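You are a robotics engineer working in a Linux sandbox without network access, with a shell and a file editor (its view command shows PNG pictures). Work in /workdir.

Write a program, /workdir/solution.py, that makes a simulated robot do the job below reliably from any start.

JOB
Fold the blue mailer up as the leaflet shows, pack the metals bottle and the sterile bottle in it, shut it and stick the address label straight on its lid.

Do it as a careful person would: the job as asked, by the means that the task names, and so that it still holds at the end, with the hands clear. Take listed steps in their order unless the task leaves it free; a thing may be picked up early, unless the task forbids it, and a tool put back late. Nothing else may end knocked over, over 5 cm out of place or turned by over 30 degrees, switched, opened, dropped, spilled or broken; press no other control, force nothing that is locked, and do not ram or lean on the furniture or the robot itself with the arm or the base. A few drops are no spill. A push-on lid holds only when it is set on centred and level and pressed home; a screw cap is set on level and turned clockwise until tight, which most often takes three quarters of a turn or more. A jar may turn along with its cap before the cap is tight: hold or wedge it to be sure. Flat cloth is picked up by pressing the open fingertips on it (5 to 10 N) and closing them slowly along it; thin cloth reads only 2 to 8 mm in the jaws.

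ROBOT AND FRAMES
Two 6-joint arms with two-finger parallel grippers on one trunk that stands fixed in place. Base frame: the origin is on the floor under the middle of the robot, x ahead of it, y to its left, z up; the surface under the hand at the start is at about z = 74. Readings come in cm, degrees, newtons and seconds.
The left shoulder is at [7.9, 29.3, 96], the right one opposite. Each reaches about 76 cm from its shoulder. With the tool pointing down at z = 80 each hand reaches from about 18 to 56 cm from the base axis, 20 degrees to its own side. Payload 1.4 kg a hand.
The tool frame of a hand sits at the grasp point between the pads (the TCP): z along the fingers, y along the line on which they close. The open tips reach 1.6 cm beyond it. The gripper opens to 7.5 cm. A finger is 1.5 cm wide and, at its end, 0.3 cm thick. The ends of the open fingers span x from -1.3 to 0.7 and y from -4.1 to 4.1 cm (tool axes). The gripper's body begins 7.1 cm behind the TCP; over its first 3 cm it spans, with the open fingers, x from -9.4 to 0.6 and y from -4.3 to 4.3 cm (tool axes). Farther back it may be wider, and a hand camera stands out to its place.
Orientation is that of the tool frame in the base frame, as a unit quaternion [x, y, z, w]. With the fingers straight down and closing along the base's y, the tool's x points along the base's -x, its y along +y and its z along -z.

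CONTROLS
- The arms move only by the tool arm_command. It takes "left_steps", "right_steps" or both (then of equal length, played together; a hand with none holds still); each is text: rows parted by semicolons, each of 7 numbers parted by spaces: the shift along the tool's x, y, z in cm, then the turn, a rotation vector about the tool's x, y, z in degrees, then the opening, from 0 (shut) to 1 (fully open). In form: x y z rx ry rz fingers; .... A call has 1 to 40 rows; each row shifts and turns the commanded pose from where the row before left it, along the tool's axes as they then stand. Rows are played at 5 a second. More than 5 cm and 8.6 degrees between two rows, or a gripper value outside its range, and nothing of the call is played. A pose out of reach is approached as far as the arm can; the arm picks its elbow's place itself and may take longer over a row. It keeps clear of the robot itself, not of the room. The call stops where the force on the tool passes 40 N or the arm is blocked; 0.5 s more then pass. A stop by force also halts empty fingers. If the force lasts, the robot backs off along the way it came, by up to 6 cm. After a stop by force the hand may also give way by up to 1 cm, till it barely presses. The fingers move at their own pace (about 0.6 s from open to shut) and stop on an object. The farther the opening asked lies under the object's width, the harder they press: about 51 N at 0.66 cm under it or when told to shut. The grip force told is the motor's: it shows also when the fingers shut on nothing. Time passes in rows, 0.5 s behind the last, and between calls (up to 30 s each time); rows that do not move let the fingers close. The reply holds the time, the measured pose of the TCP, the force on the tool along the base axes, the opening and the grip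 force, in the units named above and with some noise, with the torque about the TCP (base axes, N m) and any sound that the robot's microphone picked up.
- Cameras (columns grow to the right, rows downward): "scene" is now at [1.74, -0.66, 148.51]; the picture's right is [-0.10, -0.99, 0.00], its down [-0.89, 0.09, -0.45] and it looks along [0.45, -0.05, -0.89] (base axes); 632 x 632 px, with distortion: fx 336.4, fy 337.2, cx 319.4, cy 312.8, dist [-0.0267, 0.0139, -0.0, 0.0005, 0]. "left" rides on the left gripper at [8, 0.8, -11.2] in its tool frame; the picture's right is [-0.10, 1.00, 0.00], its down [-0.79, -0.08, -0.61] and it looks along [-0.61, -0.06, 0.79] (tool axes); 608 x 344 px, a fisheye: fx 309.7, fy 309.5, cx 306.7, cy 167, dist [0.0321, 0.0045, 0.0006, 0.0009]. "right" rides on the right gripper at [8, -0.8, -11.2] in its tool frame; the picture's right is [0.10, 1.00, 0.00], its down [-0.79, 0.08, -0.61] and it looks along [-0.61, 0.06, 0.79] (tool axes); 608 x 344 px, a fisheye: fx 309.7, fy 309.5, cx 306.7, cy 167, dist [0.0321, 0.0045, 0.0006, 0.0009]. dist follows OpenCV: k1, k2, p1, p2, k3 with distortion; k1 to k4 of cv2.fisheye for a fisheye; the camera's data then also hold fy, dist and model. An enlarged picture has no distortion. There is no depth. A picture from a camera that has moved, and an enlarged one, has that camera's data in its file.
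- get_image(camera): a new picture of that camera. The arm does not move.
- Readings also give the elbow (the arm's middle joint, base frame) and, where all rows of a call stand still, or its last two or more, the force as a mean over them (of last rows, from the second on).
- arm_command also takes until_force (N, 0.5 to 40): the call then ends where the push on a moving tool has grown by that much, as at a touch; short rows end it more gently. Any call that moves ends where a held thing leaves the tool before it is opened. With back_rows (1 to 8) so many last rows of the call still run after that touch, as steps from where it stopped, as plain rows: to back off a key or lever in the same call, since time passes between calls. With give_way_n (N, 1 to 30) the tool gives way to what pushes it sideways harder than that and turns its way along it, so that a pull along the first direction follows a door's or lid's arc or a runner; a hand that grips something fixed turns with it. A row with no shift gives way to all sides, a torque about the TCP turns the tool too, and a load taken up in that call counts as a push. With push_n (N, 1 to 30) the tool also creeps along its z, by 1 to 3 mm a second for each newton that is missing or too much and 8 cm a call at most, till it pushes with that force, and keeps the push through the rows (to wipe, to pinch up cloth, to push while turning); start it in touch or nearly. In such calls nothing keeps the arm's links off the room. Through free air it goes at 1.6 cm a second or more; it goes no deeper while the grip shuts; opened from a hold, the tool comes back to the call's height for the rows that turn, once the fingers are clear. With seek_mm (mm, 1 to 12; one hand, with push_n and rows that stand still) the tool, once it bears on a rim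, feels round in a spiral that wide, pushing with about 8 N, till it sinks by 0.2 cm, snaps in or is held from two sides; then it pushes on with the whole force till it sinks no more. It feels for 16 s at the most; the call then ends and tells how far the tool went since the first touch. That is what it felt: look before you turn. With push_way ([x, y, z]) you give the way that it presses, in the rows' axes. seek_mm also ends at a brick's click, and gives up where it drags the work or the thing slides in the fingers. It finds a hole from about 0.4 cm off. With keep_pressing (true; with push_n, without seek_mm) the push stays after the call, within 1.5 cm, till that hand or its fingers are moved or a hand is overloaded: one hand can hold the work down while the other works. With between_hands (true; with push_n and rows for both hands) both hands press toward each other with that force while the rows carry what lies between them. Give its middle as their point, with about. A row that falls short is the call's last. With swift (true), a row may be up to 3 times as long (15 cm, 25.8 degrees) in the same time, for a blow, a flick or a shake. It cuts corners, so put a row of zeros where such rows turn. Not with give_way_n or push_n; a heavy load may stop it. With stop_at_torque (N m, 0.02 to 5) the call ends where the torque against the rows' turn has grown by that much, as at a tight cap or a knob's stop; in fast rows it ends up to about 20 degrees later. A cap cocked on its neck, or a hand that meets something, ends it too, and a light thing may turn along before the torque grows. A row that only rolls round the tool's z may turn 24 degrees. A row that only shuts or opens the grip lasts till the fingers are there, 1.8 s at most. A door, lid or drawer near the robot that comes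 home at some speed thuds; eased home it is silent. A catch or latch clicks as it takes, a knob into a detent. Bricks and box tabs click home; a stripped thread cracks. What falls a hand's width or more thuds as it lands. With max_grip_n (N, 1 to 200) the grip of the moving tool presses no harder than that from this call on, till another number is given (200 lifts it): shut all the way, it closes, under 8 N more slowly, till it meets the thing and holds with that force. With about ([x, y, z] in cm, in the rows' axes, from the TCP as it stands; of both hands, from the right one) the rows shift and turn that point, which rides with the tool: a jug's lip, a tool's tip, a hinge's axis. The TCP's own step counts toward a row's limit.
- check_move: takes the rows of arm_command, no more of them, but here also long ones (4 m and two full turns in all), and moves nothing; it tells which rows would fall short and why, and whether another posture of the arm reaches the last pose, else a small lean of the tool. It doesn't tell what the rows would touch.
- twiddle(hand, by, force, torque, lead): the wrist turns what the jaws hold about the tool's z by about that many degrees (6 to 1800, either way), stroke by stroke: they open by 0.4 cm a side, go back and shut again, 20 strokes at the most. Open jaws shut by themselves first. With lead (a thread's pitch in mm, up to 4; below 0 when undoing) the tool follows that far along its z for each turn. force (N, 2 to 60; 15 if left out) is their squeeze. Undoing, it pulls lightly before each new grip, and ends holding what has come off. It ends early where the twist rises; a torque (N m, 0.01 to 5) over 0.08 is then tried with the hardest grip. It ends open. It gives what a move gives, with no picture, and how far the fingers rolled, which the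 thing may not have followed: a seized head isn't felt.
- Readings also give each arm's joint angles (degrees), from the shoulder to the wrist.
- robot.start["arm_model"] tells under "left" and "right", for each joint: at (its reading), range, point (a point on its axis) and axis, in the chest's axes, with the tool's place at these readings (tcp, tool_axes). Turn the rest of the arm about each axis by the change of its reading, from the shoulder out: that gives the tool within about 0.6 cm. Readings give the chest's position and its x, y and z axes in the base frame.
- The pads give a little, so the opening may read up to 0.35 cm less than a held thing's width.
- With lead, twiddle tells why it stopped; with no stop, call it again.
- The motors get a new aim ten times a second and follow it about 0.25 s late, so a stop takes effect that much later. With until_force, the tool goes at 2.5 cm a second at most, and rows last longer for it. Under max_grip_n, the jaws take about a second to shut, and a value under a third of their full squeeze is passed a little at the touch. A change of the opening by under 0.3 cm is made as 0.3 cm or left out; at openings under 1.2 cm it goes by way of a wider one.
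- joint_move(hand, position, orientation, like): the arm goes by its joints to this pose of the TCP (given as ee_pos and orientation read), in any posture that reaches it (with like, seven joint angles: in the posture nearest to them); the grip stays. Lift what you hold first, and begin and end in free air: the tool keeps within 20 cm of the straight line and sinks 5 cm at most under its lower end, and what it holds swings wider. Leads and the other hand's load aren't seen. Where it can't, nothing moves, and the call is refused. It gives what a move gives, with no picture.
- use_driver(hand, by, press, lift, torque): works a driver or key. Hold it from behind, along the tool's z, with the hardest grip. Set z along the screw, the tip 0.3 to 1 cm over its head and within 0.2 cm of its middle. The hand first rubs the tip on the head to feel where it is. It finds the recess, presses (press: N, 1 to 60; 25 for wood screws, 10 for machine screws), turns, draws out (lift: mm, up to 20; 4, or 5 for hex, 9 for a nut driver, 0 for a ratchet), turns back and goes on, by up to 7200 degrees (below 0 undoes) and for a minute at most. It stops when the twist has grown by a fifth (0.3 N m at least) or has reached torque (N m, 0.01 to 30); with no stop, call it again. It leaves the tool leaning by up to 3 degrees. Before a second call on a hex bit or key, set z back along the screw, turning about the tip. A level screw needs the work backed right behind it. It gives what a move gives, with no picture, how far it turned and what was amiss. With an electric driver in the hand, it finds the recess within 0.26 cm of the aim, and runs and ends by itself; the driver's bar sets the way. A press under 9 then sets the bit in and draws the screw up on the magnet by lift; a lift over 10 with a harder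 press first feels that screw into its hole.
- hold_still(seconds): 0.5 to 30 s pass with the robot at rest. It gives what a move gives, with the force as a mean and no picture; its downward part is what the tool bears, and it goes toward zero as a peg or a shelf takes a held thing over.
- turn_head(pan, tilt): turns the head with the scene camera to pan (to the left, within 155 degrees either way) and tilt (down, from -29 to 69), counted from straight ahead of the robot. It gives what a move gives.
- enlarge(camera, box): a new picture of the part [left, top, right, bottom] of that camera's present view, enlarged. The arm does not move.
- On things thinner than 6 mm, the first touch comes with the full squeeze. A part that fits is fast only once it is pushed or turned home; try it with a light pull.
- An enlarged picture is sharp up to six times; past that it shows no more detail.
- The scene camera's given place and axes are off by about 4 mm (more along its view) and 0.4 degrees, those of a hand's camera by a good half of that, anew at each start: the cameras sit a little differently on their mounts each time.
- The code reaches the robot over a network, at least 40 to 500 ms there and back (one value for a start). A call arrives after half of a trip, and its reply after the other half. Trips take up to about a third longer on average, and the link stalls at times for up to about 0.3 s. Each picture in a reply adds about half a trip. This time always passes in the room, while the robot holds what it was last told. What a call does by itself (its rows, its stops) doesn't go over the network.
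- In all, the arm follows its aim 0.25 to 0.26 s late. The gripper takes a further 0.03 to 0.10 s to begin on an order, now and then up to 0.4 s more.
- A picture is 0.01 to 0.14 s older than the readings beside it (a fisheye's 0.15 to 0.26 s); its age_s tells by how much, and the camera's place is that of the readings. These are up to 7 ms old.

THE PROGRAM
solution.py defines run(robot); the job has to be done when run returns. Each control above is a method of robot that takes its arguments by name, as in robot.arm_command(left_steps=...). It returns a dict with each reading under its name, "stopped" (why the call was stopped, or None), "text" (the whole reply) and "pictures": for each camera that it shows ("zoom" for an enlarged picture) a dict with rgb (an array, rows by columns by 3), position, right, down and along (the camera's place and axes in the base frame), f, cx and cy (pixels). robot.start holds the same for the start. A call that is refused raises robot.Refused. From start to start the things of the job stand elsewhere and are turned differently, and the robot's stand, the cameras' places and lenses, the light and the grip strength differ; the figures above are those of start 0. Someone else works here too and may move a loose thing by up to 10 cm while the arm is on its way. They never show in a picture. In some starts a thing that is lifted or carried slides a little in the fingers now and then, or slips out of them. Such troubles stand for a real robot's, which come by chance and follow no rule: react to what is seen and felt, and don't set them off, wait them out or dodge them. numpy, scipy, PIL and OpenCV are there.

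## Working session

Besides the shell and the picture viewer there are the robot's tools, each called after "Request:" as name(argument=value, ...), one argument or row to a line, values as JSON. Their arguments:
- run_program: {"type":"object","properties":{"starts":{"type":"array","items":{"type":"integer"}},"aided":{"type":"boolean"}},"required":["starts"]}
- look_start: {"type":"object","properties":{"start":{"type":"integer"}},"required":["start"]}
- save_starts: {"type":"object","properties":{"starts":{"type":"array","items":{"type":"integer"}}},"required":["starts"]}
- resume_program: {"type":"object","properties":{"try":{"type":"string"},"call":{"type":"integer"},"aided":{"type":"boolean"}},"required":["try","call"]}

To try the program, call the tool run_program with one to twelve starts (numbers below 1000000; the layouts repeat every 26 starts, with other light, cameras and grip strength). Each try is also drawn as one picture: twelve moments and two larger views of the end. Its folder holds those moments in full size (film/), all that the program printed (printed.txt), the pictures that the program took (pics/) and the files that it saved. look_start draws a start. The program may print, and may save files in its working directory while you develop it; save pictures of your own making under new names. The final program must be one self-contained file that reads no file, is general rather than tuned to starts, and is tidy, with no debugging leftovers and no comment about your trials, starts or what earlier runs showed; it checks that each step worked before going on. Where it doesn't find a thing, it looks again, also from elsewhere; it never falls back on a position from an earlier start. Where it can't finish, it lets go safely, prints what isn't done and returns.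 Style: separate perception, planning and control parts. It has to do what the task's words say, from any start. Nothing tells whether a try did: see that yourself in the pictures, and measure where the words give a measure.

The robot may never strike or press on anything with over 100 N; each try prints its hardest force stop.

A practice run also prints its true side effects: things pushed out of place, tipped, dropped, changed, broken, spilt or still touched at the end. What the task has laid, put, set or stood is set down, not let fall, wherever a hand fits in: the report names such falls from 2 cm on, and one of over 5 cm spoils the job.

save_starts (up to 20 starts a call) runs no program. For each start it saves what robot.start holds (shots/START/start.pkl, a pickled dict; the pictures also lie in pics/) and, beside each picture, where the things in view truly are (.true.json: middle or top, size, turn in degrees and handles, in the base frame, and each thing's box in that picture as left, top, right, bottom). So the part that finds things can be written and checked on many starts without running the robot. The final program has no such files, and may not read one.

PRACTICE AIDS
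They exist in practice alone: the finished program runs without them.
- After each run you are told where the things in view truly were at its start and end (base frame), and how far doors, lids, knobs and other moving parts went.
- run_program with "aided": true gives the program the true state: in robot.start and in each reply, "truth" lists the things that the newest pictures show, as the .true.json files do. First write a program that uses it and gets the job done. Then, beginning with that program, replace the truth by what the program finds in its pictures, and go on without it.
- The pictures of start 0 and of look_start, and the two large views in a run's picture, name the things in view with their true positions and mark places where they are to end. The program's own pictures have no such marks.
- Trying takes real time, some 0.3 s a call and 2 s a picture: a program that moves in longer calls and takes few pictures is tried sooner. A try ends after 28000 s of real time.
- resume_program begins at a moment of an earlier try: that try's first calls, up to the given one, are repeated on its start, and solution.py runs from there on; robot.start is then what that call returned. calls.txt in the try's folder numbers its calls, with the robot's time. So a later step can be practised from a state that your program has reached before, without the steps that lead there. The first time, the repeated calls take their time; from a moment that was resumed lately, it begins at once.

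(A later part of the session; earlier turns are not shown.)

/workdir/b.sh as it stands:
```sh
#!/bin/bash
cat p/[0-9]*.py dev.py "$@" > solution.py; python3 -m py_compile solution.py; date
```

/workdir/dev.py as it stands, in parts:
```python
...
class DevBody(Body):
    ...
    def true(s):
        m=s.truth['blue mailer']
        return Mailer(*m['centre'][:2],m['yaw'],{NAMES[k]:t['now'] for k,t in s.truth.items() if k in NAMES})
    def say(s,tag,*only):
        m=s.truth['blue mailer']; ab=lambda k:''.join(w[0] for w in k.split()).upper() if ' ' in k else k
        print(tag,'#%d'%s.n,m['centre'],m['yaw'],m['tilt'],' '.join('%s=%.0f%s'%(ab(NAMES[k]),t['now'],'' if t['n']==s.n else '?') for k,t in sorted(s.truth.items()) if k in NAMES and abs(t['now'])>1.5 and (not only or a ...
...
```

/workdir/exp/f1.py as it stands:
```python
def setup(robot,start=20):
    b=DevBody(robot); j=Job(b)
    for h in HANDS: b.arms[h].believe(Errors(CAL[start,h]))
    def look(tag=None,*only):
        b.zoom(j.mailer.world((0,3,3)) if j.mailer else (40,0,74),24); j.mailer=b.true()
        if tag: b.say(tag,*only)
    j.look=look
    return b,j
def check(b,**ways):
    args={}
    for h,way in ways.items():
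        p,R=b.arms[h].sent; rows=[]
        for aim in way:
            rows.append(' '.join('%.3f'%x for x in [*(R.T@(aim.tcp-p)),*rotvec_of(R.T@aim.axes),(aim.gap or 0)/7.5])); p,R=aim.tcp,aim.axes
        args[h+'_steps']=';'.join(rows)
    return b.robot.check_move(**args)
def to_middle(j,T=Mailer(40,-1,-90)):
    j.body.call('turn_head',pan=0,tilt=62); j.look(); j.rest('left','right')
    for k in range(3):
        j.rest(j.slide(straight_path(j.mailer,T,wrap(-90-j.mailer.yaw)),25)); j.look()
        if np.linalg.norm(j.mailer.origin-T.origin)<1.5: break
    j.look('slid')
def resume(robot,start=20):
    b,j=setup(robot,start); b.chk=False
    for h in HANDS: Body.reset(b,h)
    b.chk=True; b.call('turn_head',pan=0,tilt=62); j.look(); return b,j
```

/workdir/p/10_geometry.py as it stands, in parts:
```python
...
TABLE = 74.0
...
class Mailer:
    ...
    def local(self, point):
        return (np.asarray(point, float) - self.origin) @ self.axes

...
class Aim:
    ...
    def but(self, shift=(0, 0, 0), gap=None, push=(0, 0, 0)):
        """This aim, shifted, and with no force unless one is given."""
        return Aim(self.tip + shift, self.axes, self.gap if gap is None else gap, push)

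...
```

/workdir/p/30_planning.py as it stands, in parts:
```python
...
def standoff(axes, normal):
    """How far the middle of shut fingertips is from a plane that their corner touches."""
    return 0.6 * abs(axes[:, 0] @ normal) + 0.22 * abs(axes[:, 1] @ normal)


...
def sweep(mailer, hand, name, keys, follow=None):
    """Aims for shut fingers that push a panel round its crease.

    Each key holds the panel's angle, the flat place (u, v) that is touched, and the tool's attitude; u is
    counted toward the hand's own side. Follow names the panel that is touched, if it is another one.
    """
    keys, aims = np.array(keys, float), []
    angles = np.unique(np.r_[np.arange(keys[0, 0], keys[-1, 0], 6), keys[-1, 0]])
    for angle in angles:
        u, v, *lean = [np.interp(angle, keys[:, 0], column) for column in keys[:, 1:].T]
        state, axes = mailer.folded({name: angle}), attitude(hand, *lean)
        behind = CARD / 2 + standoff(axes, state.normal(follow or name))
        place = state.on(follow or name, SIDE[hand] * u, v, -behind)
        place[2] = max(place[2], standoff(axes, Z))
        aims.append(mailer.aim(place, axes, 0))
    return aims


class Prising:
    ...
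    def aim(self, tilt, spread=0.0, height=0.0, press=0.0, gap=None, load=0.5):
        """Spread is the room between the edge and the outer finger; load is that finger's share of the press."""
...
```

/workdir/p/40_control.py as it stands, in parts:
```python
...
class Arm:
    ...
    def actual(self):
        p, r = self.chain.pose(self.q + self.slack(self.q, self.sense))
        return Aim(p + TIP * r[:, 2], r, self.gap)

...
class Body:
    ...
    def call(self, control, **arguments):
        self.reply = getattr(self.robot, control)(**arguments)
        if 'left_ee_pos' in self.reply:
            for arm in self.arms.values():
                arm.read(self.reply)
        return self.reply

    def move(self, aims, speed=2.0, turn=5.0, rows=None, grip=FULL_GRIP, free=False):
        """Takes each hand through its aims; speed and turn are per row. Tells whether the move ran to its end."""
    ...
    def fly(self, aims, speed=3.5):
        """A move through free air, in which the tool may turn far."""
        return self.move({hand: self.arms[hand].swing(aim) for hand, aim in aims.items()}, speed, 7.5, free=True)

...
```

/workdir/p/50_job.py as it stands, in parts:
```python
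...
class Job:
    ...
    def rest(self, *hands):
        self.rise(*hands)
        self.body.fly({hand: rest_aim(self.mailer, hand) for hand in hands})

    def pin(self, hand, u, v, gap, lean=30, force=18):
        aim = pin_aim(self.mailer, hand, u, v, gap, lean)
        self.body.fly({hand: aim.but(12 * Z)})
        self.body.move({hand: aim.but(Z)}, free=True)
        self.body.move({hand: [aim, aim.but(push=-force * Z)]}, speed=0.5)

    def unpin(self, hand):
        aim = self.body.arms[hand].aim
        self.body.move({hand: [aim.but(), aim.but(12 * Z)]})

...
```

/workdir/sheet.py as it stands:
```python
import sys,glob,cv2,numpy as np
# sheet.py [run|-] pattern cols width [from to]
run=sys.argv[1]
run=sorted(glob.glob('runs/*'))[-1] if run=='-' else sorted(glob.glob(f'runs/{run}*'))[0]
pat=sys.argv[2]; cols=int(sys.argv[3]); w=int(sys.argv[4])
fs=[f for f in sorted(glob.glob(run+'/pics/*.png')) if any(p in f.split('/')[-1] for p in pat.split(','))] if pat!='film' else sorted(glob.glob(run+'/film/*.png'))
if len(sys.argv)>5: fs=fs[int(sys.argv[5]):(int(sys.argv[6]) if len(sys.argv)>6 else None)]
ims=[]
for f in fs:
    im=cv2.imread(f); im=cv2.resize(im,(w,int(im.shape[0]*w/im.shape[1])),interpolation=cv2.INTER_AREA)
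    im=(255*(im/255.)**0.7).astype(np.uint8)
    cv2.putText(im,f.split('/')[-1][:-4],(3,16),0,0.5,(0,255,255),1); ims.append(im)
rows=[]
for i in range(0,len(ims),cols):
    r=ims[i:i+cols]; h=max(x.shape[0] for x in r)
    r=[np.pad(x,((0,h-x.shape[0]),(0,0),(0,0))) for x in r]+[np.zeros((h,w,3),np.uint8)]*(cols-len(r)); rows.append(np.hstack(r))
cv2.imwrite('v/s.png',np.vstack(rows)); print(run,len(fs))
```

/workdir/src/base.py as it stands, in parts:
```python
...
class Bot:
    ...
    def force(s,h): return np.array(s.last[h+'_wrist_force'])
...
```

Request:
resume_program(
  try="033_start20",
  call=23,
  aided=true,
)

```text
start 20: the program ran to its end; ended at 200 s after 73 calls; force stops 0; side effects: none; picture: runs/036_start20/film.png
truly, at the start (base frame, cm): blue mailer middle [37.1, 5.7, 74.1], turned -92.0 degrees; metals bottle middle [34.9, 36.2, 75.7], turned 122.0 degrees; blue mailer inside top [37.5, 5.6, 74.2], turned -92.0 degrees; sterile bottle middle [55.1, 32.0, 75.7], turned -4.0 degrees; address label middle [40.3, -43.4, 81.5], turned -75.0 degrees; blue mailer left inner wall middle [37.8, 23.2, 74.1], turned to 0.0 degrees (shut 90.0, open 0.0); blue mailer left wall top middle [37.7, 20.5, 74.1], turned to 0.0 degrees (shut 90.0, open 0.0); blue mailer right front ear middle [29.1, -5.7, 74.1], turned to -0.0 degrees (shut 90.0, open 0.0); blue mailer left front ear middle [29.9, 17.6, 74.1], turned to -0.0 degrees (shut 90.0, open 0.0); blue mailer left outer wall middle [37.6, 17.8, 74.1], turned to 0.0 degrees (shut 90.0, open 0.0); blue mailer right outer wall middle [36.7, -6.4, 74.1], turned to 0.0 degrees (shut 90.0, open 0.0); blue mailer right wall top middle [36.6, -9.2, 74.1], turned to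 0.0 degrees (shut 90.0, open 0.0); blue mailer right inner wall middle [36.5, -11.8, 74.1], turned to 0.0 degrees (shut 90.0, open 0.0); blue mailer left back ear middle [45.2, 17.0, 74.1], turned to 0.0 degrees (shut 90.0, open 0.0); blue mailer front wall middle [29.4, 5.9, 74.1], turned to 0.0 degrees (shut 90.0, open 0.0); blue mailer right back ear middle [44.3, -6.2, 74.1], turned to 0.0 degrees (shut 90.0, open 0.0)
truly, at the end (base frame, cm): blue mailer middle [40.3, 1.8, 74.1], turned -96.0 degrees; metals bottle middle [34.9, 36.2, 75.7], turned 122.0 degrees; blue mailer inside top [40.7, 1.7, 74.2], turned -96.0 degrees; sterile bottle middle [55.1, 32.0, 75.7], turned -4.0 degrees; address label middle [40.3, -43.4, 81.5], turned -75.0 degrees; blue mailer left inner wall middle [42.2, 19.2, 74.1], turned to 0.0 degrees (shut 90.0, open 0.0); blue mailer left front ear middle [34.1, 14.1, 74.8], turned to 0.1 degrees (shut 90.0, open 0.0); blue mailer left wall top middle [41.9, 16.5, 74.1], turned to 0.0 degrees (shut 90.0, open 0.0); blue mailer left outer wall middle [41.6, 13.8, 74.1], turned to 0.0 degrees (shut 90.0, open 0.0); blue mailer right inner wall middle [38.5, -15.6, 74.8], turned to 15.4 degrees (shut 90.0, open 0.0); blue mailer right wall top middle [38.7, -13.0, 74.1], turned to 0.1 degrees (shut 90.0, open 0.0); blue mailer right front ear middle [31.6, -9.0, 74.9], turned to 1.3 degrees (shut 90.0, open 0.0); blue mailer left back ear middle [49.1, 12.5, 74.8], turned to 0.2 degrees (shut 90.0, open 0.0); blue mailer right outer wall middle [39.0, -10.3, 74.1], turned to -0.0 degrees (shut 90.0, open 0.0); blue mailer right back ear middle [46.4, -10.5, 75.4], turned to 16.5 degrees (shut 90.0, open 0.0); label feeder middle [44.4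, -42.3, 77.7], turned -75.0 degrees
truly, parts that move: blue mailer left inner wall turns from 90 (shut) to 0 (open) degrees: 0 at the start, 0 to 0 on the way, 0 at the end; blue mailer left wall top turns from 90 (shut) to 0 (open) degrees: 0 at the start, 0 to 0 on the way, 0 at the end; blue mailer right front ear turns from 90 (shut) to 0 (open) degrees: -0 at the start, -0 to 1.4 on the way, 1.3 at the end; blue mailer left front ear turns from 90 (shut) to 0 (open) degrees: -0 at the start, -0 to 0.1 on the way, 0.1 at the end; blue mailer left outer wall turns from 90 (shut) to 0 (open) degrees: 0 at the start, 0 to 0.3 on the way, 0 at the end; blue mailer right outer wall turns from 90 (shut) to 0 (open) degrees: 0 at the start, -0.2 to 2 on the way, -0 at the end; blue mailer right wall top turns from 90 (shut) to 0 (open) degrees: 0 at the start, -1.1 to 1.7 on the way, 0.1 at the end; blue mailer right inner wall turns from 90 (shut) to 0 (open) degrees: 0 at the start, 0 to 39.7 on the way, 15.4 at the end
r front b1.4 N26 g16
 | 1+0 5.69 g11 F29 ft+0.7 | 28+0 4.58 g10 F27 ft+1.3 | 15+0 4.54 g9 F11 ft+1.5 | 8+0 5. [0.6 0. ] 0.0
STOP 21 stopped in row 17 (right hand): the held thing left the tool; the commanded pose is now the measured one
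r front b1.4 N26 g16
 | 9+0 5.66 g14 F26 ft+0.8 | 18+0 4.39 g0 F-1 ft+0.6 | 14+0 4.41 g0 F14 ft+1.3 | 15+0 5 [0.4 0. ] 0.0
STOP 31 stopped in row 10 (left hand): the arm was blocked (hand on something outside); the commanded pose is now the measured one
STOP 32 stopped in row 10 (left hand): the arm was blocked (hand on something outside); the commanded pose is now the measured one
RESET 37 left [ 2.2 -3.1 -0.3 -0.4  2.8  2.3]
l wing b1.4 N24 g14
 | -0+-0 4.69 g0 F4 ft+0.8 | 1+-0 3.80 g0 F6 ft+2.2 | 1+-0 3.77 g0 F14 ft+1.4 | 1+-0 5 [-0.3 -0.9] -1.0
r back ear b1.2 N20 g12
 | 1+0 5.49 g9 F25 ft+0.6 | 38+0 4.43 g10 F20 ft+1.0 | 20+0 4.41 g9 F11 ft+1.4 | 12+-0  [0.1 0.4] 0.0
r back b1.4 N24 g14
 | 1+14 5.51 g9 F22 ft+0.7 | 48+28 4.42 g7 F26 ft+1.1 | 21+26 4.43 g8 F14 ft+1.7 | 18+17  [-0.8  0.4] -1.0
r inner b1.2 N26 g16
 | 0+2 5.92 g13 F28 ft+0.8 | 40+1 4.64 g6 F25 ft+1.3 | 22+-1 4.62 g4 F14 ft+1.7 | 15+0 6 [0.5 1.6] -2.0
end #73 [40.3, 1.8, 74.1] -96.0 0 back=17? front=16? RBE=16 RI=15
```

```bash
cd /workdir && cat > exp/g2.py <<'E'
def play(b,j,hand,aims,tag,n=5,*only,**k):
    for i in range(0,len(aims),n):
        ok=b.move({hand:aims[i:i+n]},**k); a=b.arms[hand]; m=b.true()
        e=j.mailer.local(a.actual.tip)-j.mailer.local(a.aim.tip)
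        b.say('%s e%s F%s'%(tag,e.round(1),a.force.round(0)),*only)
def run(robot):
    b,j=resume(robot); m=j.mailer
    j.pin('left',2,-1.5,4,35,20); j.look('pinned')
    keys=[(12,7.5,16,55,15,0),(30,7.5,15,55,10,0),(50,7.3,13.2,55,0,0),(75,7,11.5,58,-10,0),(105,7,11,55,-10,0)]
    W=sweep(m,'right','back',keys,'back')
    out=W[0].but(m.axes@np.array([8,0,-.8]))
    b.fly({'right':out.but(8*Z)}); b.move({'right':out},free=True); play(b,j,'right',[W[0].but(-.8*Z)],'in',5,'back','wing','lid',speed=1); j.look()
    play(b,j,'right',W,'back',4,'back','wing','lid',speed=1); j.look()
    play(b,j,'right',W[:4:-1],'ret',20,'back','wing','lid',speed=1)
    b.move({'right':[W[5].but(m.axes@np.array([2,1,0])),W[5].but(m.axes@np.array([11,1,3]))]}); j.look('out')
    keys=[(5,4,-11.8,30,20,60),(6,4,-9.7,30,20,60),(30,4,-9.5,30,20,60),(70,4,-9.4,25,20,60),(110,4,-9.3,20,20,70)]
    W=sweep(m,'right','front',keys[1:]); out=W[0].but(m.axes@np.array([0,-1.8,0]))
    j.unpin('left'); j.pin('left',4,2,3,35,20)
    j.rest('right'); b.fly({'right':out.but(9*Z)}); b.move({'right':out},free=True); play(b,j,'right',W[:1],'in',5,'front',speed=.5); j.look()
    play(b,j,'right',W,'front',5,'front',speed=.8); j.look()
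    play(b,j,'right',W[:5:-1],'ret',20,'front',speed=1)
    b.move({'right':[W[6].but(m.axes@np.array([0,-1.5,0])),W[6].but(m.axes@np.array([3,-1.5,8]))]}); j.rest('right'); j.unpin('left'); j.rest('left'); j.look('end')
E
./b.sh exp/f1.py exp/g2.py
```

```text
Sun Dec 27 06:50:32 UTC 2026
```

Request:
resume_program(
  try="036_start20",
  call=73,
  aided=true,
)

```text
start 20: the program ran to its end; ended at 249 s after 78 calls; force stops 0; side effects: none; picture: runs/037_start20/film.png
truly, at the start (base frame, cm): blue mailer middle [37.1, 5.7, 74.1], turned -92.0 degrees; metals bottle middle [34.9, 36.2, 75.7], turned 122.0 degrees; blue mailer inside top [37.5, 5.6, 74.2], turned -92.0 degrees; sterile bottle middle [55.1, 32.0, 75.7], turned -4.0 degrees; address label middle [40.3, -43.4, 81.5], turned -75.0 degrees; blue mailer left inner wall middle [37.8, 23.2, 74.1], turned to 0.0 degrees (shut 90.0, open 0.0); blue mailer left wall top middle [37.7, 20.5, 74.1], turned to 0.0 degrees (shut 90.0, open 0.0); blue mailer right front ear middle [29.1, -5.7, 74.1], turned to -0.0 degrees (shut 90.0, open 0.0); blue mailer left front ear middle [29.9, 17.6, 74.1], turned to -0.0 degrees (shut 90.0, open 0.0); blue mailer left outer wall middle [37.6, 17.8, 74.1], turned to 0.0 degrees (shut 90.0, open 0.0); blue mailer right outer wall middle [36.7, -6.4, 74.1], turned to 0.0 degrees (shut 90.0, open 0.0); blue mailer right wall top middle [36.6, -9.2, 74.1], turned to 0.0 degrees (shut 90.0, open 0.0); blue mailer right inner wall middle [36.5, -11.8, 74.1], turned to 0.0 degrees (shut 90.0, open 0.0); blue mailer left back ear middle [45.2, 17.0, 74.1], turned to 0.0 degrees (shut 90.0, open 0.0); blue mailer front wall middle [29.4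, 5.9, 74.1], turned to 0.0 degrees (shut 90.0, open 0.0); blue mailer right back ear middle [44.3, -6.2, 74.1], turned to 0.0 degrees (shut 90.0, open 0.0)
truly, at the end (base frame, cm): blue mailer middle [40.7, -0.2, 74.1], turned -93.0 degrees; metals bottle middle [34.9, 36.2, 75.7], turned 122.0 degrees; blue mailer inside top [41.1, -0.2, 74.2], turned -93.0 degrees; sterile bottle middle [55.1, 32.0, 75.7], turned -4.0 degrees; address label middle [40.3, -43.4, 81.5], turned -75.0 degrees; blue mailer left inner wall middle [41.5, 17.3, 74.1], turned to -0.0 degrees (shut 90.0, open 0.0); blue mailer right inner wall middle [39.9, -17.7, 74.1], turned to -0.0 degrees (shut 90.0, open 0.0); blue mailer left wall top middle [41.4, 14.6, 74.1], turned to -0.0 degrees (shut 90.0, open 0.0); blue mailer right wall top middle [40.0, -15.0, 74.1], turned to -0.0 degrees (shut 90.0, open 0.0); blue mailer left front ear middle [33.7, 11.7, 74.7], turned to 0.1 degrees (shut 90.0, open 0.0); blue mailer right front ear middle [32.6, -11.5, 74.7], turned to 0.0 degrees (shut 90.0, open 0.0); blue mailer left outer wall middle [41.2, 11.9, 74.1], turned to 0.0 degrees (shut 90.0, open 0.0); blue mailer right outer wall middle [40.2, -12.3, 74.1], turned to 0.1 degrees (shut 90.0, open 0.0); blue mailer left back ear middle [48.8, 11.1, 74.1], turned to 0.2 degrees (shut 90.0, open 0.0); label feeder middle [44.4, -42.3, 77.7], turned -75.0 degrees; blue mailer right back ear middle [47.8, -12.1, 74.6], turned to 11.7 degrees (shut 90.0, open 0.0)
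truly, parts that move: blue mailer left inner wall turns from 90 (shut) to 0 (open) degrees: 0 at the start, 0 to 0 on the way, -0 at the end; blue mailer left wall top turns from 90 (shut) to 0 (open) degrees: 0 at the start, 0 to 0 on the way, -0 at the end; blue mailer right front ear turns from 90 (shut) to 0 (open) degrees: -0 at the start, -0 to -0 on the way, 0 at the end; blue mailer left front ear turns from 90 (shut) to 0 (open) degrees: -0 at the start, -0 to 0.1 on the way, 0.1 at the end; blue mailer left outer wall turns from 90 (shut) to 0 (open) degrees: 0 at the start, 0 to 0.3 on the way, 0 at the end; blue mailer right outer wall turns from 90 (shut) to 0 (open) degrees: 0 at the start, 0 to 0.9 on the way, 0.1 at the end; blue mailer right wall top turns from 90 (shut) to 0 (open) degrees: 0 at the start, 0 to 0 on the way, -0 at the end; blue mailer right inner wall turns from 90 (shut) to 0 (open) degrees: 0 at the start, 0 to 0 on the way, -0 at the end
pinned #12 [40.6, -0.2, 74.1] -93.0 0 front=15 RBE=12
in e[0.  0.1 0.2] F[-5. -0.  3.] #18 [40.6, -0.2, 74.1] -93.0 0 RBE=12
back e[ 0.1 -0.3 -0.6] F[ 7. -1. -2.] #21 [40.6, -0.2, 74.1] -93.0 0 RBE=12
back e[ 0.1 -0.2 -0.6] F[ 6. -1. -2.] #23 [40.6, -0.2, 74.1] -93.0 0 RBE=12
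back e[ 0.  -0.  -0.5] F[ 5. -1. -3.] #25 [40.6, -0.2, 74.1] -93.0 0 RBE=12
back e[ 0.1 -0.1 -0.4] F[ 5. -0. -2.] #27 [40.6, -0.2, 74.1] -93.0 0 RBE=12
back e[ 0.1 -0.1 -0.4] F[ 5. -0. -3.] #29 [40.6, -0.2, 74.1] -93.0 0 RBE=12
ret e[-0.3  0.  -0. ] F[-5.  1.  2.] #32 [40.6, -0.2, 74.1] -93.0 0 RBE=12
out #35 [40.6, -0.2, 74.1] -93.0 0 front=15 RBE=12
in e[ 0.8 -2.6  0.2] F[-12. -10.  25.] #53 [40.7, -0.2, 74.1] -93.0 0 front=16
front e[-0.2 -0.6 -0.1] F[-2.  0. -2.] #56 [40.7, -0.2, 74.1] -93.0 0 front=16
front e[-0.1  0.1  0. ] F[-1.  1. -3.] #58 [40.7, -0.2, 74.1] -93.0 0 front=16
front e[ 0.1 -0.3 -0.3] F[-3. -2.  1.] #60 [40.7, -0.2, 74.1] -93.0 0 front=16
front e[ 0.2 -0.2 -0.5] F[-4. -2.  1.] #62 [40.7, -0.2, 74.1] -93.0 0 front=16
ret e[-0.  -0.2 -0.3] F[ 1. -0.  2.] #65 [40.7, -0.2, 74.1] -93.0 0 front=16
end #78 [40.7, -0.2, 74.1] -93.0 0 front=15? RBE=12
```

```bash
cd /workdir && python3 sheet.py - zoom 3 420 -6; tail -1 runs/036_start20/calls.txt
```

```text
runs/037_start20 6
96 199.6 s enlarge
```

View /workdir/v/s.png

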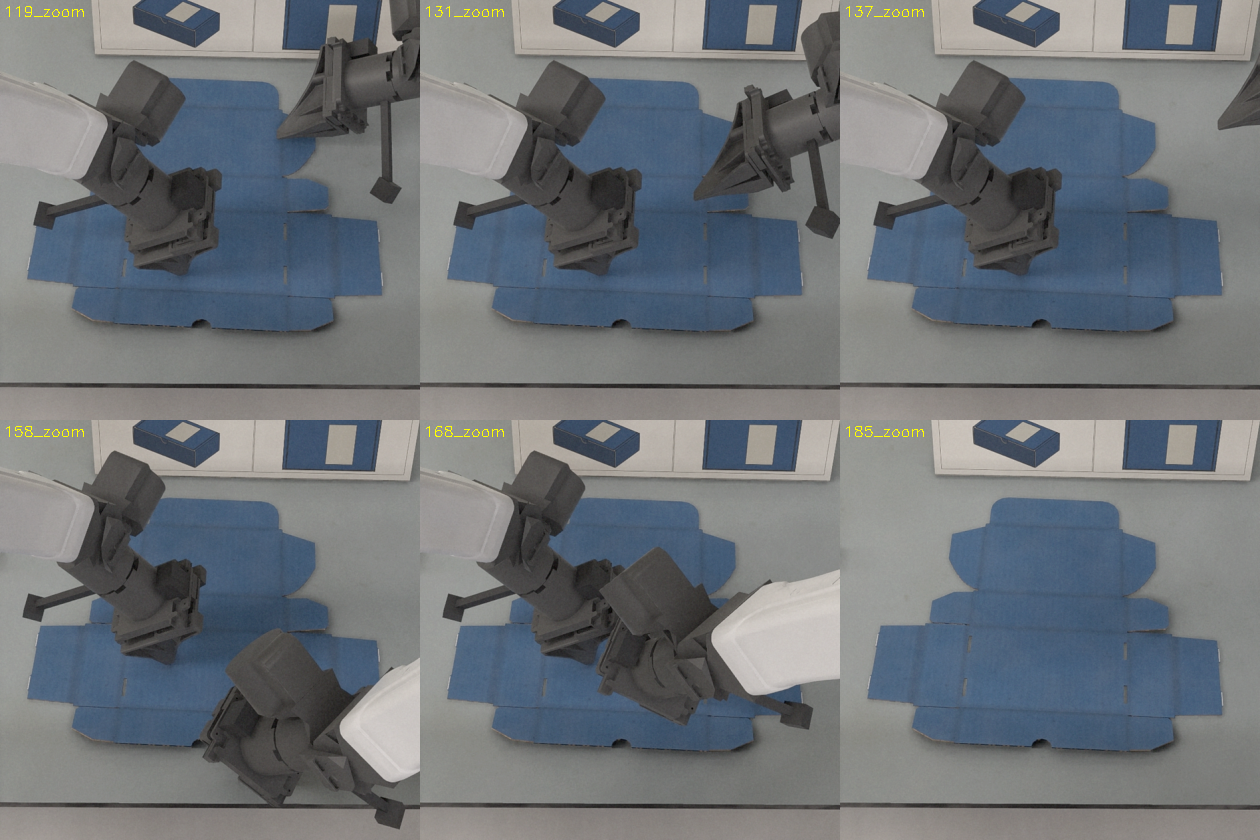

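```bash
cd /workdir && sed -i 's/place\[2\] = max(place\[2\], standoff(axes, Z))/place[2] = max(place[2], standoff(axes, Z) + 0.35)/' p/30_planning.py && sed -i "s/(6,4,-9.7,30,20,60),(30,4,-9.5,30,20,60)/(6,4,-9.8,30,20,60),(30,4,-9.5,30,20,60)/" exp/g2.py && ./b.sh exp/f1.py exp/g2.py
```

```text
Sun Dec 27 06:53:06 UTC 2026
```

Request:
resume_program(
  try="036_start20",
  call=96,
  aided=true,
)

```text
start 20: the program ran to its end; ended at 306 s after 79 calls; force stops 1, the hardest at 40 N; side effects: none; picture: runs/038_start20/film.png
truly, at the start (base frame, cm): blue mailer middle [37.1, 5.7, 74.1], turned -92.0 degrees; metals bottle middle [34.9, 36.2, 75.7], turned 122.0 degrees; blue mailer inside top [37.5, 5.6, 74.2], turned -92.0 degrees; sterile bottle middle [55.1, 32.0, 75.7], turned -4.0 degrees; address label middle [40.3, -43.4, 81.5], turned -75.0 degrees; blue mailer left inner wall middle [37.8, 23.2, 74.1], turned to 0.0 degrees (shut 90.0, open 0.0); blue mailer left wall top middle [37.7, 20.5, 74.1], turned to 0.0 degrees (shut 90.0, open 0.0); blue mailer right front ear middle [29.1, -5.7, 74.1], turned to -0.0 degrees (shut 90.0, open 0.0); blue mailer left front ear middle [29.9, 17.6, 74.1], turned to -0.0 degrees (shut 90.0, open 0.0); blue mailer left outer wall middle [37.6, 17.8, 74.1], turned to 0.0 degrees (shut 90.0, open 0.0); blue mailer right outer wall middle [36.7, -6.4, 74.1], turned to 0.0 degrees (shut 90.0, open 0.0); blue mailer right wall top middle [36.6, -9.2, 74.1], turned to 0.0 degrees (shut 90.0, open 0.0); blue mailer right inner wall middle [36.5, -11.8, 74.1], turned to 0.0 degrees (shut 90.0, open 0.0); blue mailer left back ear middle [45.2, 17.0, 74.1], turned to 0.0 degrees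 (shut 90.0, open 0.0); blue mailer front wall middle [29.4, 5.9, 74.1], turned to 0.0 degrees (shut 90.0, open 0.0); blue mailer right back ear middle [44.3, -6.2, 74.1], turned to 0.0 degrees (shut 90.0, open 0.0)
truly, at the end (base frame, cm): blue mailer middle [40.6, 2.2, 75.4], turned -88.0 degrees; metals bottle middle [34.9, 36.2, 75.7], turned 122.0 degrees; blue mailer inside top [41.0, 2.2, 75.4], turned -88.0 degrees; sterile bottle middle [55.1, 32.0, 75.7], turned -4.0 degrees; address label middle [40.3, -43.4, 81.5], turned -75.0 degrees; blue mailer left front ear middle [33.1, 13.6, 78.0], turned to 0.0 degrees (shut 90.0, open 0.0); blue mailer left inner wall middle [40.1, 19.7, 75.5], turned to -0.0 degrees (shut 90.0, open 0.0); blue mailer right inner wall middle [41.3, -15.2, 76.1], turned to 15.4 degrees (shut 90.0, open 0.0); blue mailer right front ear middle [33.8, -9.6, 78.0], turned to 0.9 degrees (shut 90.0, open 0.0); blue mailer left wall top middle [40.2, 17.0, 75.5], turned to -0.0 degrees (shut 90.0, open 0.0); blue mailer right wall top middle [41.0, -12.6, 75.5], turned to 0.1 degrees (shut 90.0, open 0.0); blue mailer left outer wall middle [40.2, 14.3, 75.4], turned to 0.2 degrees (shut 90.0, open 0.0); blue mailer right outer wall middle [41.0, -9.9, 75.4], turned to 0.2 degrees (shut 90.0, open 0.0); blue mailer left back ear middle [47.7, 14.1, 74.1], turned to 0.2 degrees (shut 90.0, open 0.0); label feeder middle [44.4, -42.3, 77.7], turned -75.0 degrees; blue mailer right back ear middle [48.4, -9.1, 74.8], turned to 16.2 degrees (shut 90.0, open 0.0)
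truly, parts that move: blue mailer left inner wall turns from 90 (shut) to 0 (open) degrees: 0 at the start, 0 to 0 on the way, -0 at the end; blue mailer left wall top turns from 90 (shut) to 0 (open) degrees: 0 at the start, 0 to 0 on the way, -0 at the end; blue mailer right front ear turns from 90 (shut) to 0 (open) degrees: -0 at the start, -0 to 1.4 on the way, 0.9 at the end; blue mailer left front ear turns from 90 (shut) to 0 (open) degrees: -0 at the start, -0 to 0.1 on the way, 0 at the end; blue mailer left outer wall turns from 90 (shut) to 0 (open) degrees: 0 at the start, 0 to 0.3 on the way, 0.2 at the end; blue mailer right outer wall turns from 90 (shut) to 0 (open) degrees: 0 at the start, -0.2 to 2 on the way, 0.2 at the end; blue mailer right wall top turns from 90 (shut) to 0 (open) degrees: 0 at the start, -1.1 to 1.7 on the way, 0.1 at the end; blue mailer right inner wall turns from 90 (shut) to 0 (open) degrees: 0 at the start, 0 to 39.7 on the way, 15.4 at the end
pinned #12 [40.3, 1.8, 74.1] -96.0 0 back=17 front=16 RBE=16 RI=15?
STOP 18 stopped in row 7 (left hand): the force on the tool passed its limit at 40 N (the readings are from after the stop); the commanded pose is now the mea
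in e[0. 0. 0.] F[-1.  0.  0.] #18 [40.4, 1.8, 74.1] -96.0 0 back=17 RBE=16
back e[ 0.7  0.  -0.8] F[ 6. -1. -2.] #21 [40.7, 2.2, 74.1] -87.0 0 back=36 lid=2 RBE=16 RW=11
back e[ 1.3  0.3 -1.1] F[ 5. -2. -2.] #23 [40.4, 2.3, 74.1] -88.0 0 back=45 lid=2? RBE=16 RW=23
back e[ 0.3 -0.3 -0. ] F[ 4. -2. -3.] #25 [40.4, 2.3, 74.1] -88.0 0 back=14 lid=2? RBE=16 RW=7
back e[ 0.3 -0.3  0.1] F[ 4. -2. -3.] #27 [40.4, 2.3, 74.1] -88.0 0 back=14 lid=2? RBE=16 RW=7?
back e[ 0.3 -0.3  0.1] F[ 6. -1. -2.] #29 [40.4, 2.3, 74.1] -88.0 0 back=14 lid=2? RBE=16 RW=7?
ret e[-0.  -0.3  0.2] F[-6.  0.  2.] #32 [40.4, 2.3, 74.1] -88.0 0 back=14 RBE=16 RW=7
out #35 [40.4, 2.2, 74.1] -88.0 0 back=14 front=16 RBE=16 RI=15 RW=7
RESET 39 left [ 3.3  9.4 -2.6  9.2 10.3 -0.1]
in e[ 0.3 -2.3 -0.1] F[-8. -5. 12.] #54 [40.4, 2.2, 74.1] -88.0 0 front=16
front e[-0.2 -0.5  0.8] F[-1.  1. -2.] #57 [40.4, 2.2, 74.1] -88.0 0 front=16
front e[ 0.3 -0.1  0.5] F[-0. -0. -4.] #59 [40.4, 2.2, 74.1] -88.0 0 front=16
front e[ 0.7 -0.6 -0.3] F[-4. -2.  1.] #61 [40.4, 2.2, 74.1] -88.0 0 front=16
front e[ 0.8 -0.4 -0.2] F[-2. -2.  1.] #63 [40.4, 2.2, 74.1] -88.0 0 front=16
ret e[ 0.3 -0.8 -0.3] F[ 1. -0.  1.] #66 [40.4, 2.2, 74.1] -88.0 0 front=16
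end #79 [40.6, 2.2, 75.4] -88.0 15 back=15? front=16? RBE=16 RI=15 RW=7?
```

```bash
cd /workdir && cat > exp/g2.py <<'E'
def play(b,j,hand,aims,tag,n=5,*only,**k):
    for i in range(0,len(aims),n):
        ok=b.move({hand:aims[i:i+n]},**k); a=b.arms[hand]; m=b.true()
        e=j.mailer.local(a.actual.tip)-j.mailer.local(a.aim.tip)
        b.say('%s e%s F%s'%(tag,e.round(1),a.force.round(0)),*only)
def touch(b,hand,aim):
    a=b.arms[hand]; low=aim.but(Z*(TABLE+standoff(aim.axes,Z)-aim.tip[2]))
    b.move({hand:[low,low.but(-.4*Z,push=-3*Z)]},speed=.4); dz=a.actual.tip[2]-low.tip[2]; print('touch',round(dz,2),a.force.round(0))
    b.move({hand:[aim.but((dz+.6)*Z),aim.but(dz*Z)]},speed=.4); print(' up',(a.actual.tip-a.aim.tip).round(2))
    return dz
def run(robot):
    b,j=resume(robot); m=j.mailer
    j.pin('left',2,-1.5,4,35,14); j.look('pinned %s'%b.arms['left'].force)
    keys=[(12,7.5,16,55,15,0),(30,7.5,15,55,10,0),(50,7.3,13.2,55,0,0),(75,7,11.5,58,-10,0),(105,7,11,55,-10,0)]
    W=sweep(m,'right','back',keys,'back')
    out=W[0].but(m.axes@np.array([8,0,-.8]))
    b.fly({'right':out.but(8*Z)}); b.move({'right':out},free=True); play(b,j,'right',[W[0].but(-.8*Z)],'in',5,'back','wing','lid',speed=1); j.look()
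    play(b,j,'right',W,'back',4,'back','wing','lid',speed=1); j.look(); print(b.arms['left'].force)
    play(b,j,'right',W[:4:-1],'ret',20,'back','wing','lid',speed=1)
    b.move({'right':[W[5].but(m.axes@np.array([2,1,0])),W[5].but(m.axes@np.array([11,1,3]))]}); j.look('out')
    m=j.mailer
    keys=[(5,4,-11.8,30,20,60),(6,4,-9.8,20,25,90),(30,4,-9.5,20,25,90),(70,4,-9.4,20,20,80),(110,4,-9.3,20,20,70)]
    W=sweep(m,'right','front',keys[1:]); out=W[0].but(m.axes@np.array([0,-1.8,0]))
    j.unpin('left'); j.pin('left',4,2,3,35,14); print(b.arms['left'].force)
    j.rest('right'); b.fly({'right':out.but(9*Z)}); b.move({'right':out.but(Z)},free=True); dz=touch(b,'right',out); W=[w.but(dz*Z) for w in W]
    play(b,j,'right',W[:1],'in',5,'front',speed=.5); j.look(); b.call('get_image',camera='right')
    play(b,j,'right',W,'front',5,'front',speed=.8); j.look()
    play(b,j,'right',W[:5:-1],'ret',20,'front',speed=1)
    b.move({'right':[W[6].but(m.axes@np.array([0,-1.5,0])),W[6].but(m.axes@np.array([3,-1.5,8]))]}); j.rest('right'); j.unpin('left'); j.rest('left'); j.look('end')
E
./b.sh exp/f1.py exp/g2.py
```

```text
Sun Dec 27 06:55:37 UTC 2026
```

Request:
resume_program(
  try="036_start20",
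  call=96,
  aided=true,
)

```text
start 20: the program ran to its end; ended at 309 s after 83 calls; force stops 0; side effects: none; picture: runs/039_start20/film.png
truly, at the start (base frame, cm): blue mailer middle [37.1, 5.7, 74.1], turned -92.0 degrees; metals bottle middle [34.9, 36.2, 75.7], turned 122.0 degrees; blue mailer inside top [37.5, 5.6, 74.2], turned -92.0 degrees; sterile bottle middle [55.1, 32.0, 75.7], turned -4.0 degrees; address label middle [40.3, -43.4, 81.5], turned -75.0 degrees; blue mailer left inner wall middle [37.8, 23.2, 74.1], turned to 0.0 degrees (shut 90.0, open 0.0); blue mailer left wall top middle [37.7, 20.5, 74.1], turned to 0.0 degrees (shut 90.0, open 0.0); blue mailer right front ear middle [29.1, -5.7, 74.1], turned to -0.0 degrees (shut 90.0, open 0.0); blue mailer left front ear middle [29.9, 17.6, 74.1], turned to -0.0 degrees (shut 90.0, open 0.0); blue mailer left outer wall middle [37.6, 17.8, 74.1], turned to 0.0 degrees (shut 90.0, open 0.0); blue mailer right outer wall middle [36.7, -6.4, 74.1], turned to 0.0 degrees (shut 90.0, open 0.0); blue mailer right wall top middle [36.6, -9.2, 74.1], turned to 0.0 degrees (shut 90.0, open 0.0); blue mailer right inner wall middle [36.5, -11.8, 74.1], turned to 0.0 degrees (shut 90.0, open 0.0); blue mailer left back ear middle [45.2, 17.0, 74.1], turned to 0.0 degrees (shut 90.0, open 0.0); blue mailer front wall middle [29.4, 5.9, 74.1], turned to 0.0 degrees (shut 90.0, open 0.0); blue mailer right back ear middle [44.3, -6.2, 74.1], turned to 0.0 degrees (shut 90.0, open 0.0)
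truly, at the end (base frame, cm): blue mailer middle [40.8, 2.1, 74.1], turned -93.0 degrees; metals bottle middle [34.9, 36.2, 75.7], turned 122.0 degrees; blue mailer inside top [41.2, 2.0, 74.2], turned -93.0 degrees; sterile bottle middle [55.1, 32.0, 75.7], turned -4.0 degrees; address label middle [40.3, -43.4, 81.5], turned -75.0 degrees; blue mailer left inner wall middle [41.6, 19.5, 74.1], turned to -0.0 degrees (shut 90.0, open 0.0); blue mailer right inner wall middle [40.1, -15.4, 74.8], turned to 15.4 degrees (shut 90.0, open 0.0); blue mailer left front ear middle [34.4, 14.0, 75.8], turned to 0.0 degrees (shut 90.0, open 0.0); blue mailer left wall top middle [41.5, 16.9, 74.1], turned to -0.0 degrees (shut 90.0, open 0.0); blue mailer right front ear middle [33.4, -9.3, 75.8], turned to 1.0 degrees (shut 90.0, open 0.0); blue mailer right wall top middle [40.2, -12.8, 74.1], turned to 0.1 degrees (shut 90.0, open 0.0); blue mailer left outer wall middle [41.4, 14.1, 74.1], turned to 0.1 degrees (shut 90.0, open 0.0); blue mailer right outer wall middle [40.3, -10.0, 74.1], turned to 0.0 degrees (shut 90.0, open 0.0); blue mailer left back ear middle [48.3, 13.4, 75.7], turned to 0.2 degrees (shut 90.0, open 0.0); blue mailer right back ear middle [46.9, -9.8, 76.2], turned to 16.2 degrees (shut 90.0, open 0.0); blue mailer left lid wing middle [54.0, 12.1, 81.4], turned to 0.5 degrees (shut 90.0, open 0.0)
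truly, parts that move: blue mailer left inner wall turns from 90 (shut) to 0 (open) degrees: 0 at the start, 0 to 0 on the way, -0 at the end; blue mailer left wall top turns from 90 (shut) to 0 (open) degrees: 0 at the start, 0 to 0 on the way, -0 at the end; blue mailer right front ear turns from 90 (shut) to 0 (open) degrees: -0 at the start, -0 to 1.3 on the way, 1 at the end; blue mailer left front ear turns from 90 (shut) to 0 (open) degrees: -0 at the start, -0 to 0.1 on the way, 0 at the end; blue mailer left outer wall turns from 90 (shut) to 0 (open) degrees: 0 at the start, 0 to 0.2 on the way, 0.1 at the end; blue mailer right outer wall turns from 90 (shut) to 0 (open) degrees: 0 at the start, 0 to 0 on the way, 0 at the end; blue mailer right wall top turns from 90 (shut) to 0 (open) degrees: 0 at the start, 0 to 0.1 on the way, 0.1 at the end; blue mailer right inner wall turns from 90 (shut) to 0 (open) degrees: 0 at the start, 0 to 15.4 on the way, 15.4 at the end
pinned [-1.3  0.4 17. ] #12 [40.3, 1.7, 74.1] -96.0 0 back=17 front=16 RBE=16 RI=15?
in e[ 2.2  1.2 -0.6] F[-6. -7.  2.] #18 [40.7, 2.0, 74.1] -93.0 0 back=19 RBE=16 RW=-5
back e[ 0.6  0.3 -0.9] F[ 6. -0. -2.] #21 [40.8, 2.1, 74.1] -92.0 0 back=27 RBE=16 RW=42
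back e[ 1.   1.1 -1.2] F[ 7. -2. -4.] #23 [40.8, 2.1, 74.1] -92.0 0 back=44 lid=2 RBE=16 RW=39
back e[ 0.8  1.3 -0.8] F[ 7. -3. -3.] #25 [40.8, 2.1, 74.1] -92.0 0 back=74 lid=2 RBE=16 RW=21
back e[ 0.9  2.5 -0.5] F[ 9. -4. -3.] #27 [40.8, 2.1, 74.1] -92.0 0 back=88 lid=-9 RBE=16 RW=21
back e[ 1.   2.4 -0.4] F[10. -2. -3.] #29 [40.8, 2.1, 74.1] -93.0 0 back=92 lid=-13 RBE=16 RW=21
[-0.7  1.7 21.6]
ret e[0.1 0.5 0.2] F[-4. -1.  2.] #32 [40.8, 2.1, 74.1] -93.0 0 back=55 RBE=16 RW=29
out #35 [40.8, 2.1, 74.1] -93.0 0 back=44 front=16 RBE=16 RI=15 RW=20
[ 0.4  1.  16.7]
touch 0.22 [-6. -3. 17.]
 up [ 0.05 -0.16  0.03]
in e[-0.3  0.1  0. ] F[-2. -2.  2.] #57 [40.8, 2.1, 74.1] -93.0 0 front=16
front e[-0.3 -0.4 -0.3] F[-1.  1. -3.] #61 [40.8, 2.1, 74.1] -93.0 0 front=25
front e[-0.1 -1.2 -0.7] F[-2.  0. -3.] #63 [40.8, 2.1, 74.1] -93.0 0 front=40
front e[-0.1 -2.2 -0.5] F[-7. -2.  3.] #65 [40.8, 2.1, 74.1] -93.0 0 front=57
front e[-0.2 -1.5  0. ] F[-5. -2.  2.] #67 [40.8, 2.1, 74.1] -93.0 0 front=85
ret e[ 0.   0.  -0.1] F[1. 1. 2.] #70 [40.8, 2.1, 74.1] -93.0 0 front=45
end #83 [40.8, 2.1, 74.1] -93.0 0 back=44? front=45? RBE=16 RI=15 RW=20?
```

```bash
cd /workdir && python3 sheet.py - zoom,right 3 420 -8
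```

```text
runs/039_start20 8
```

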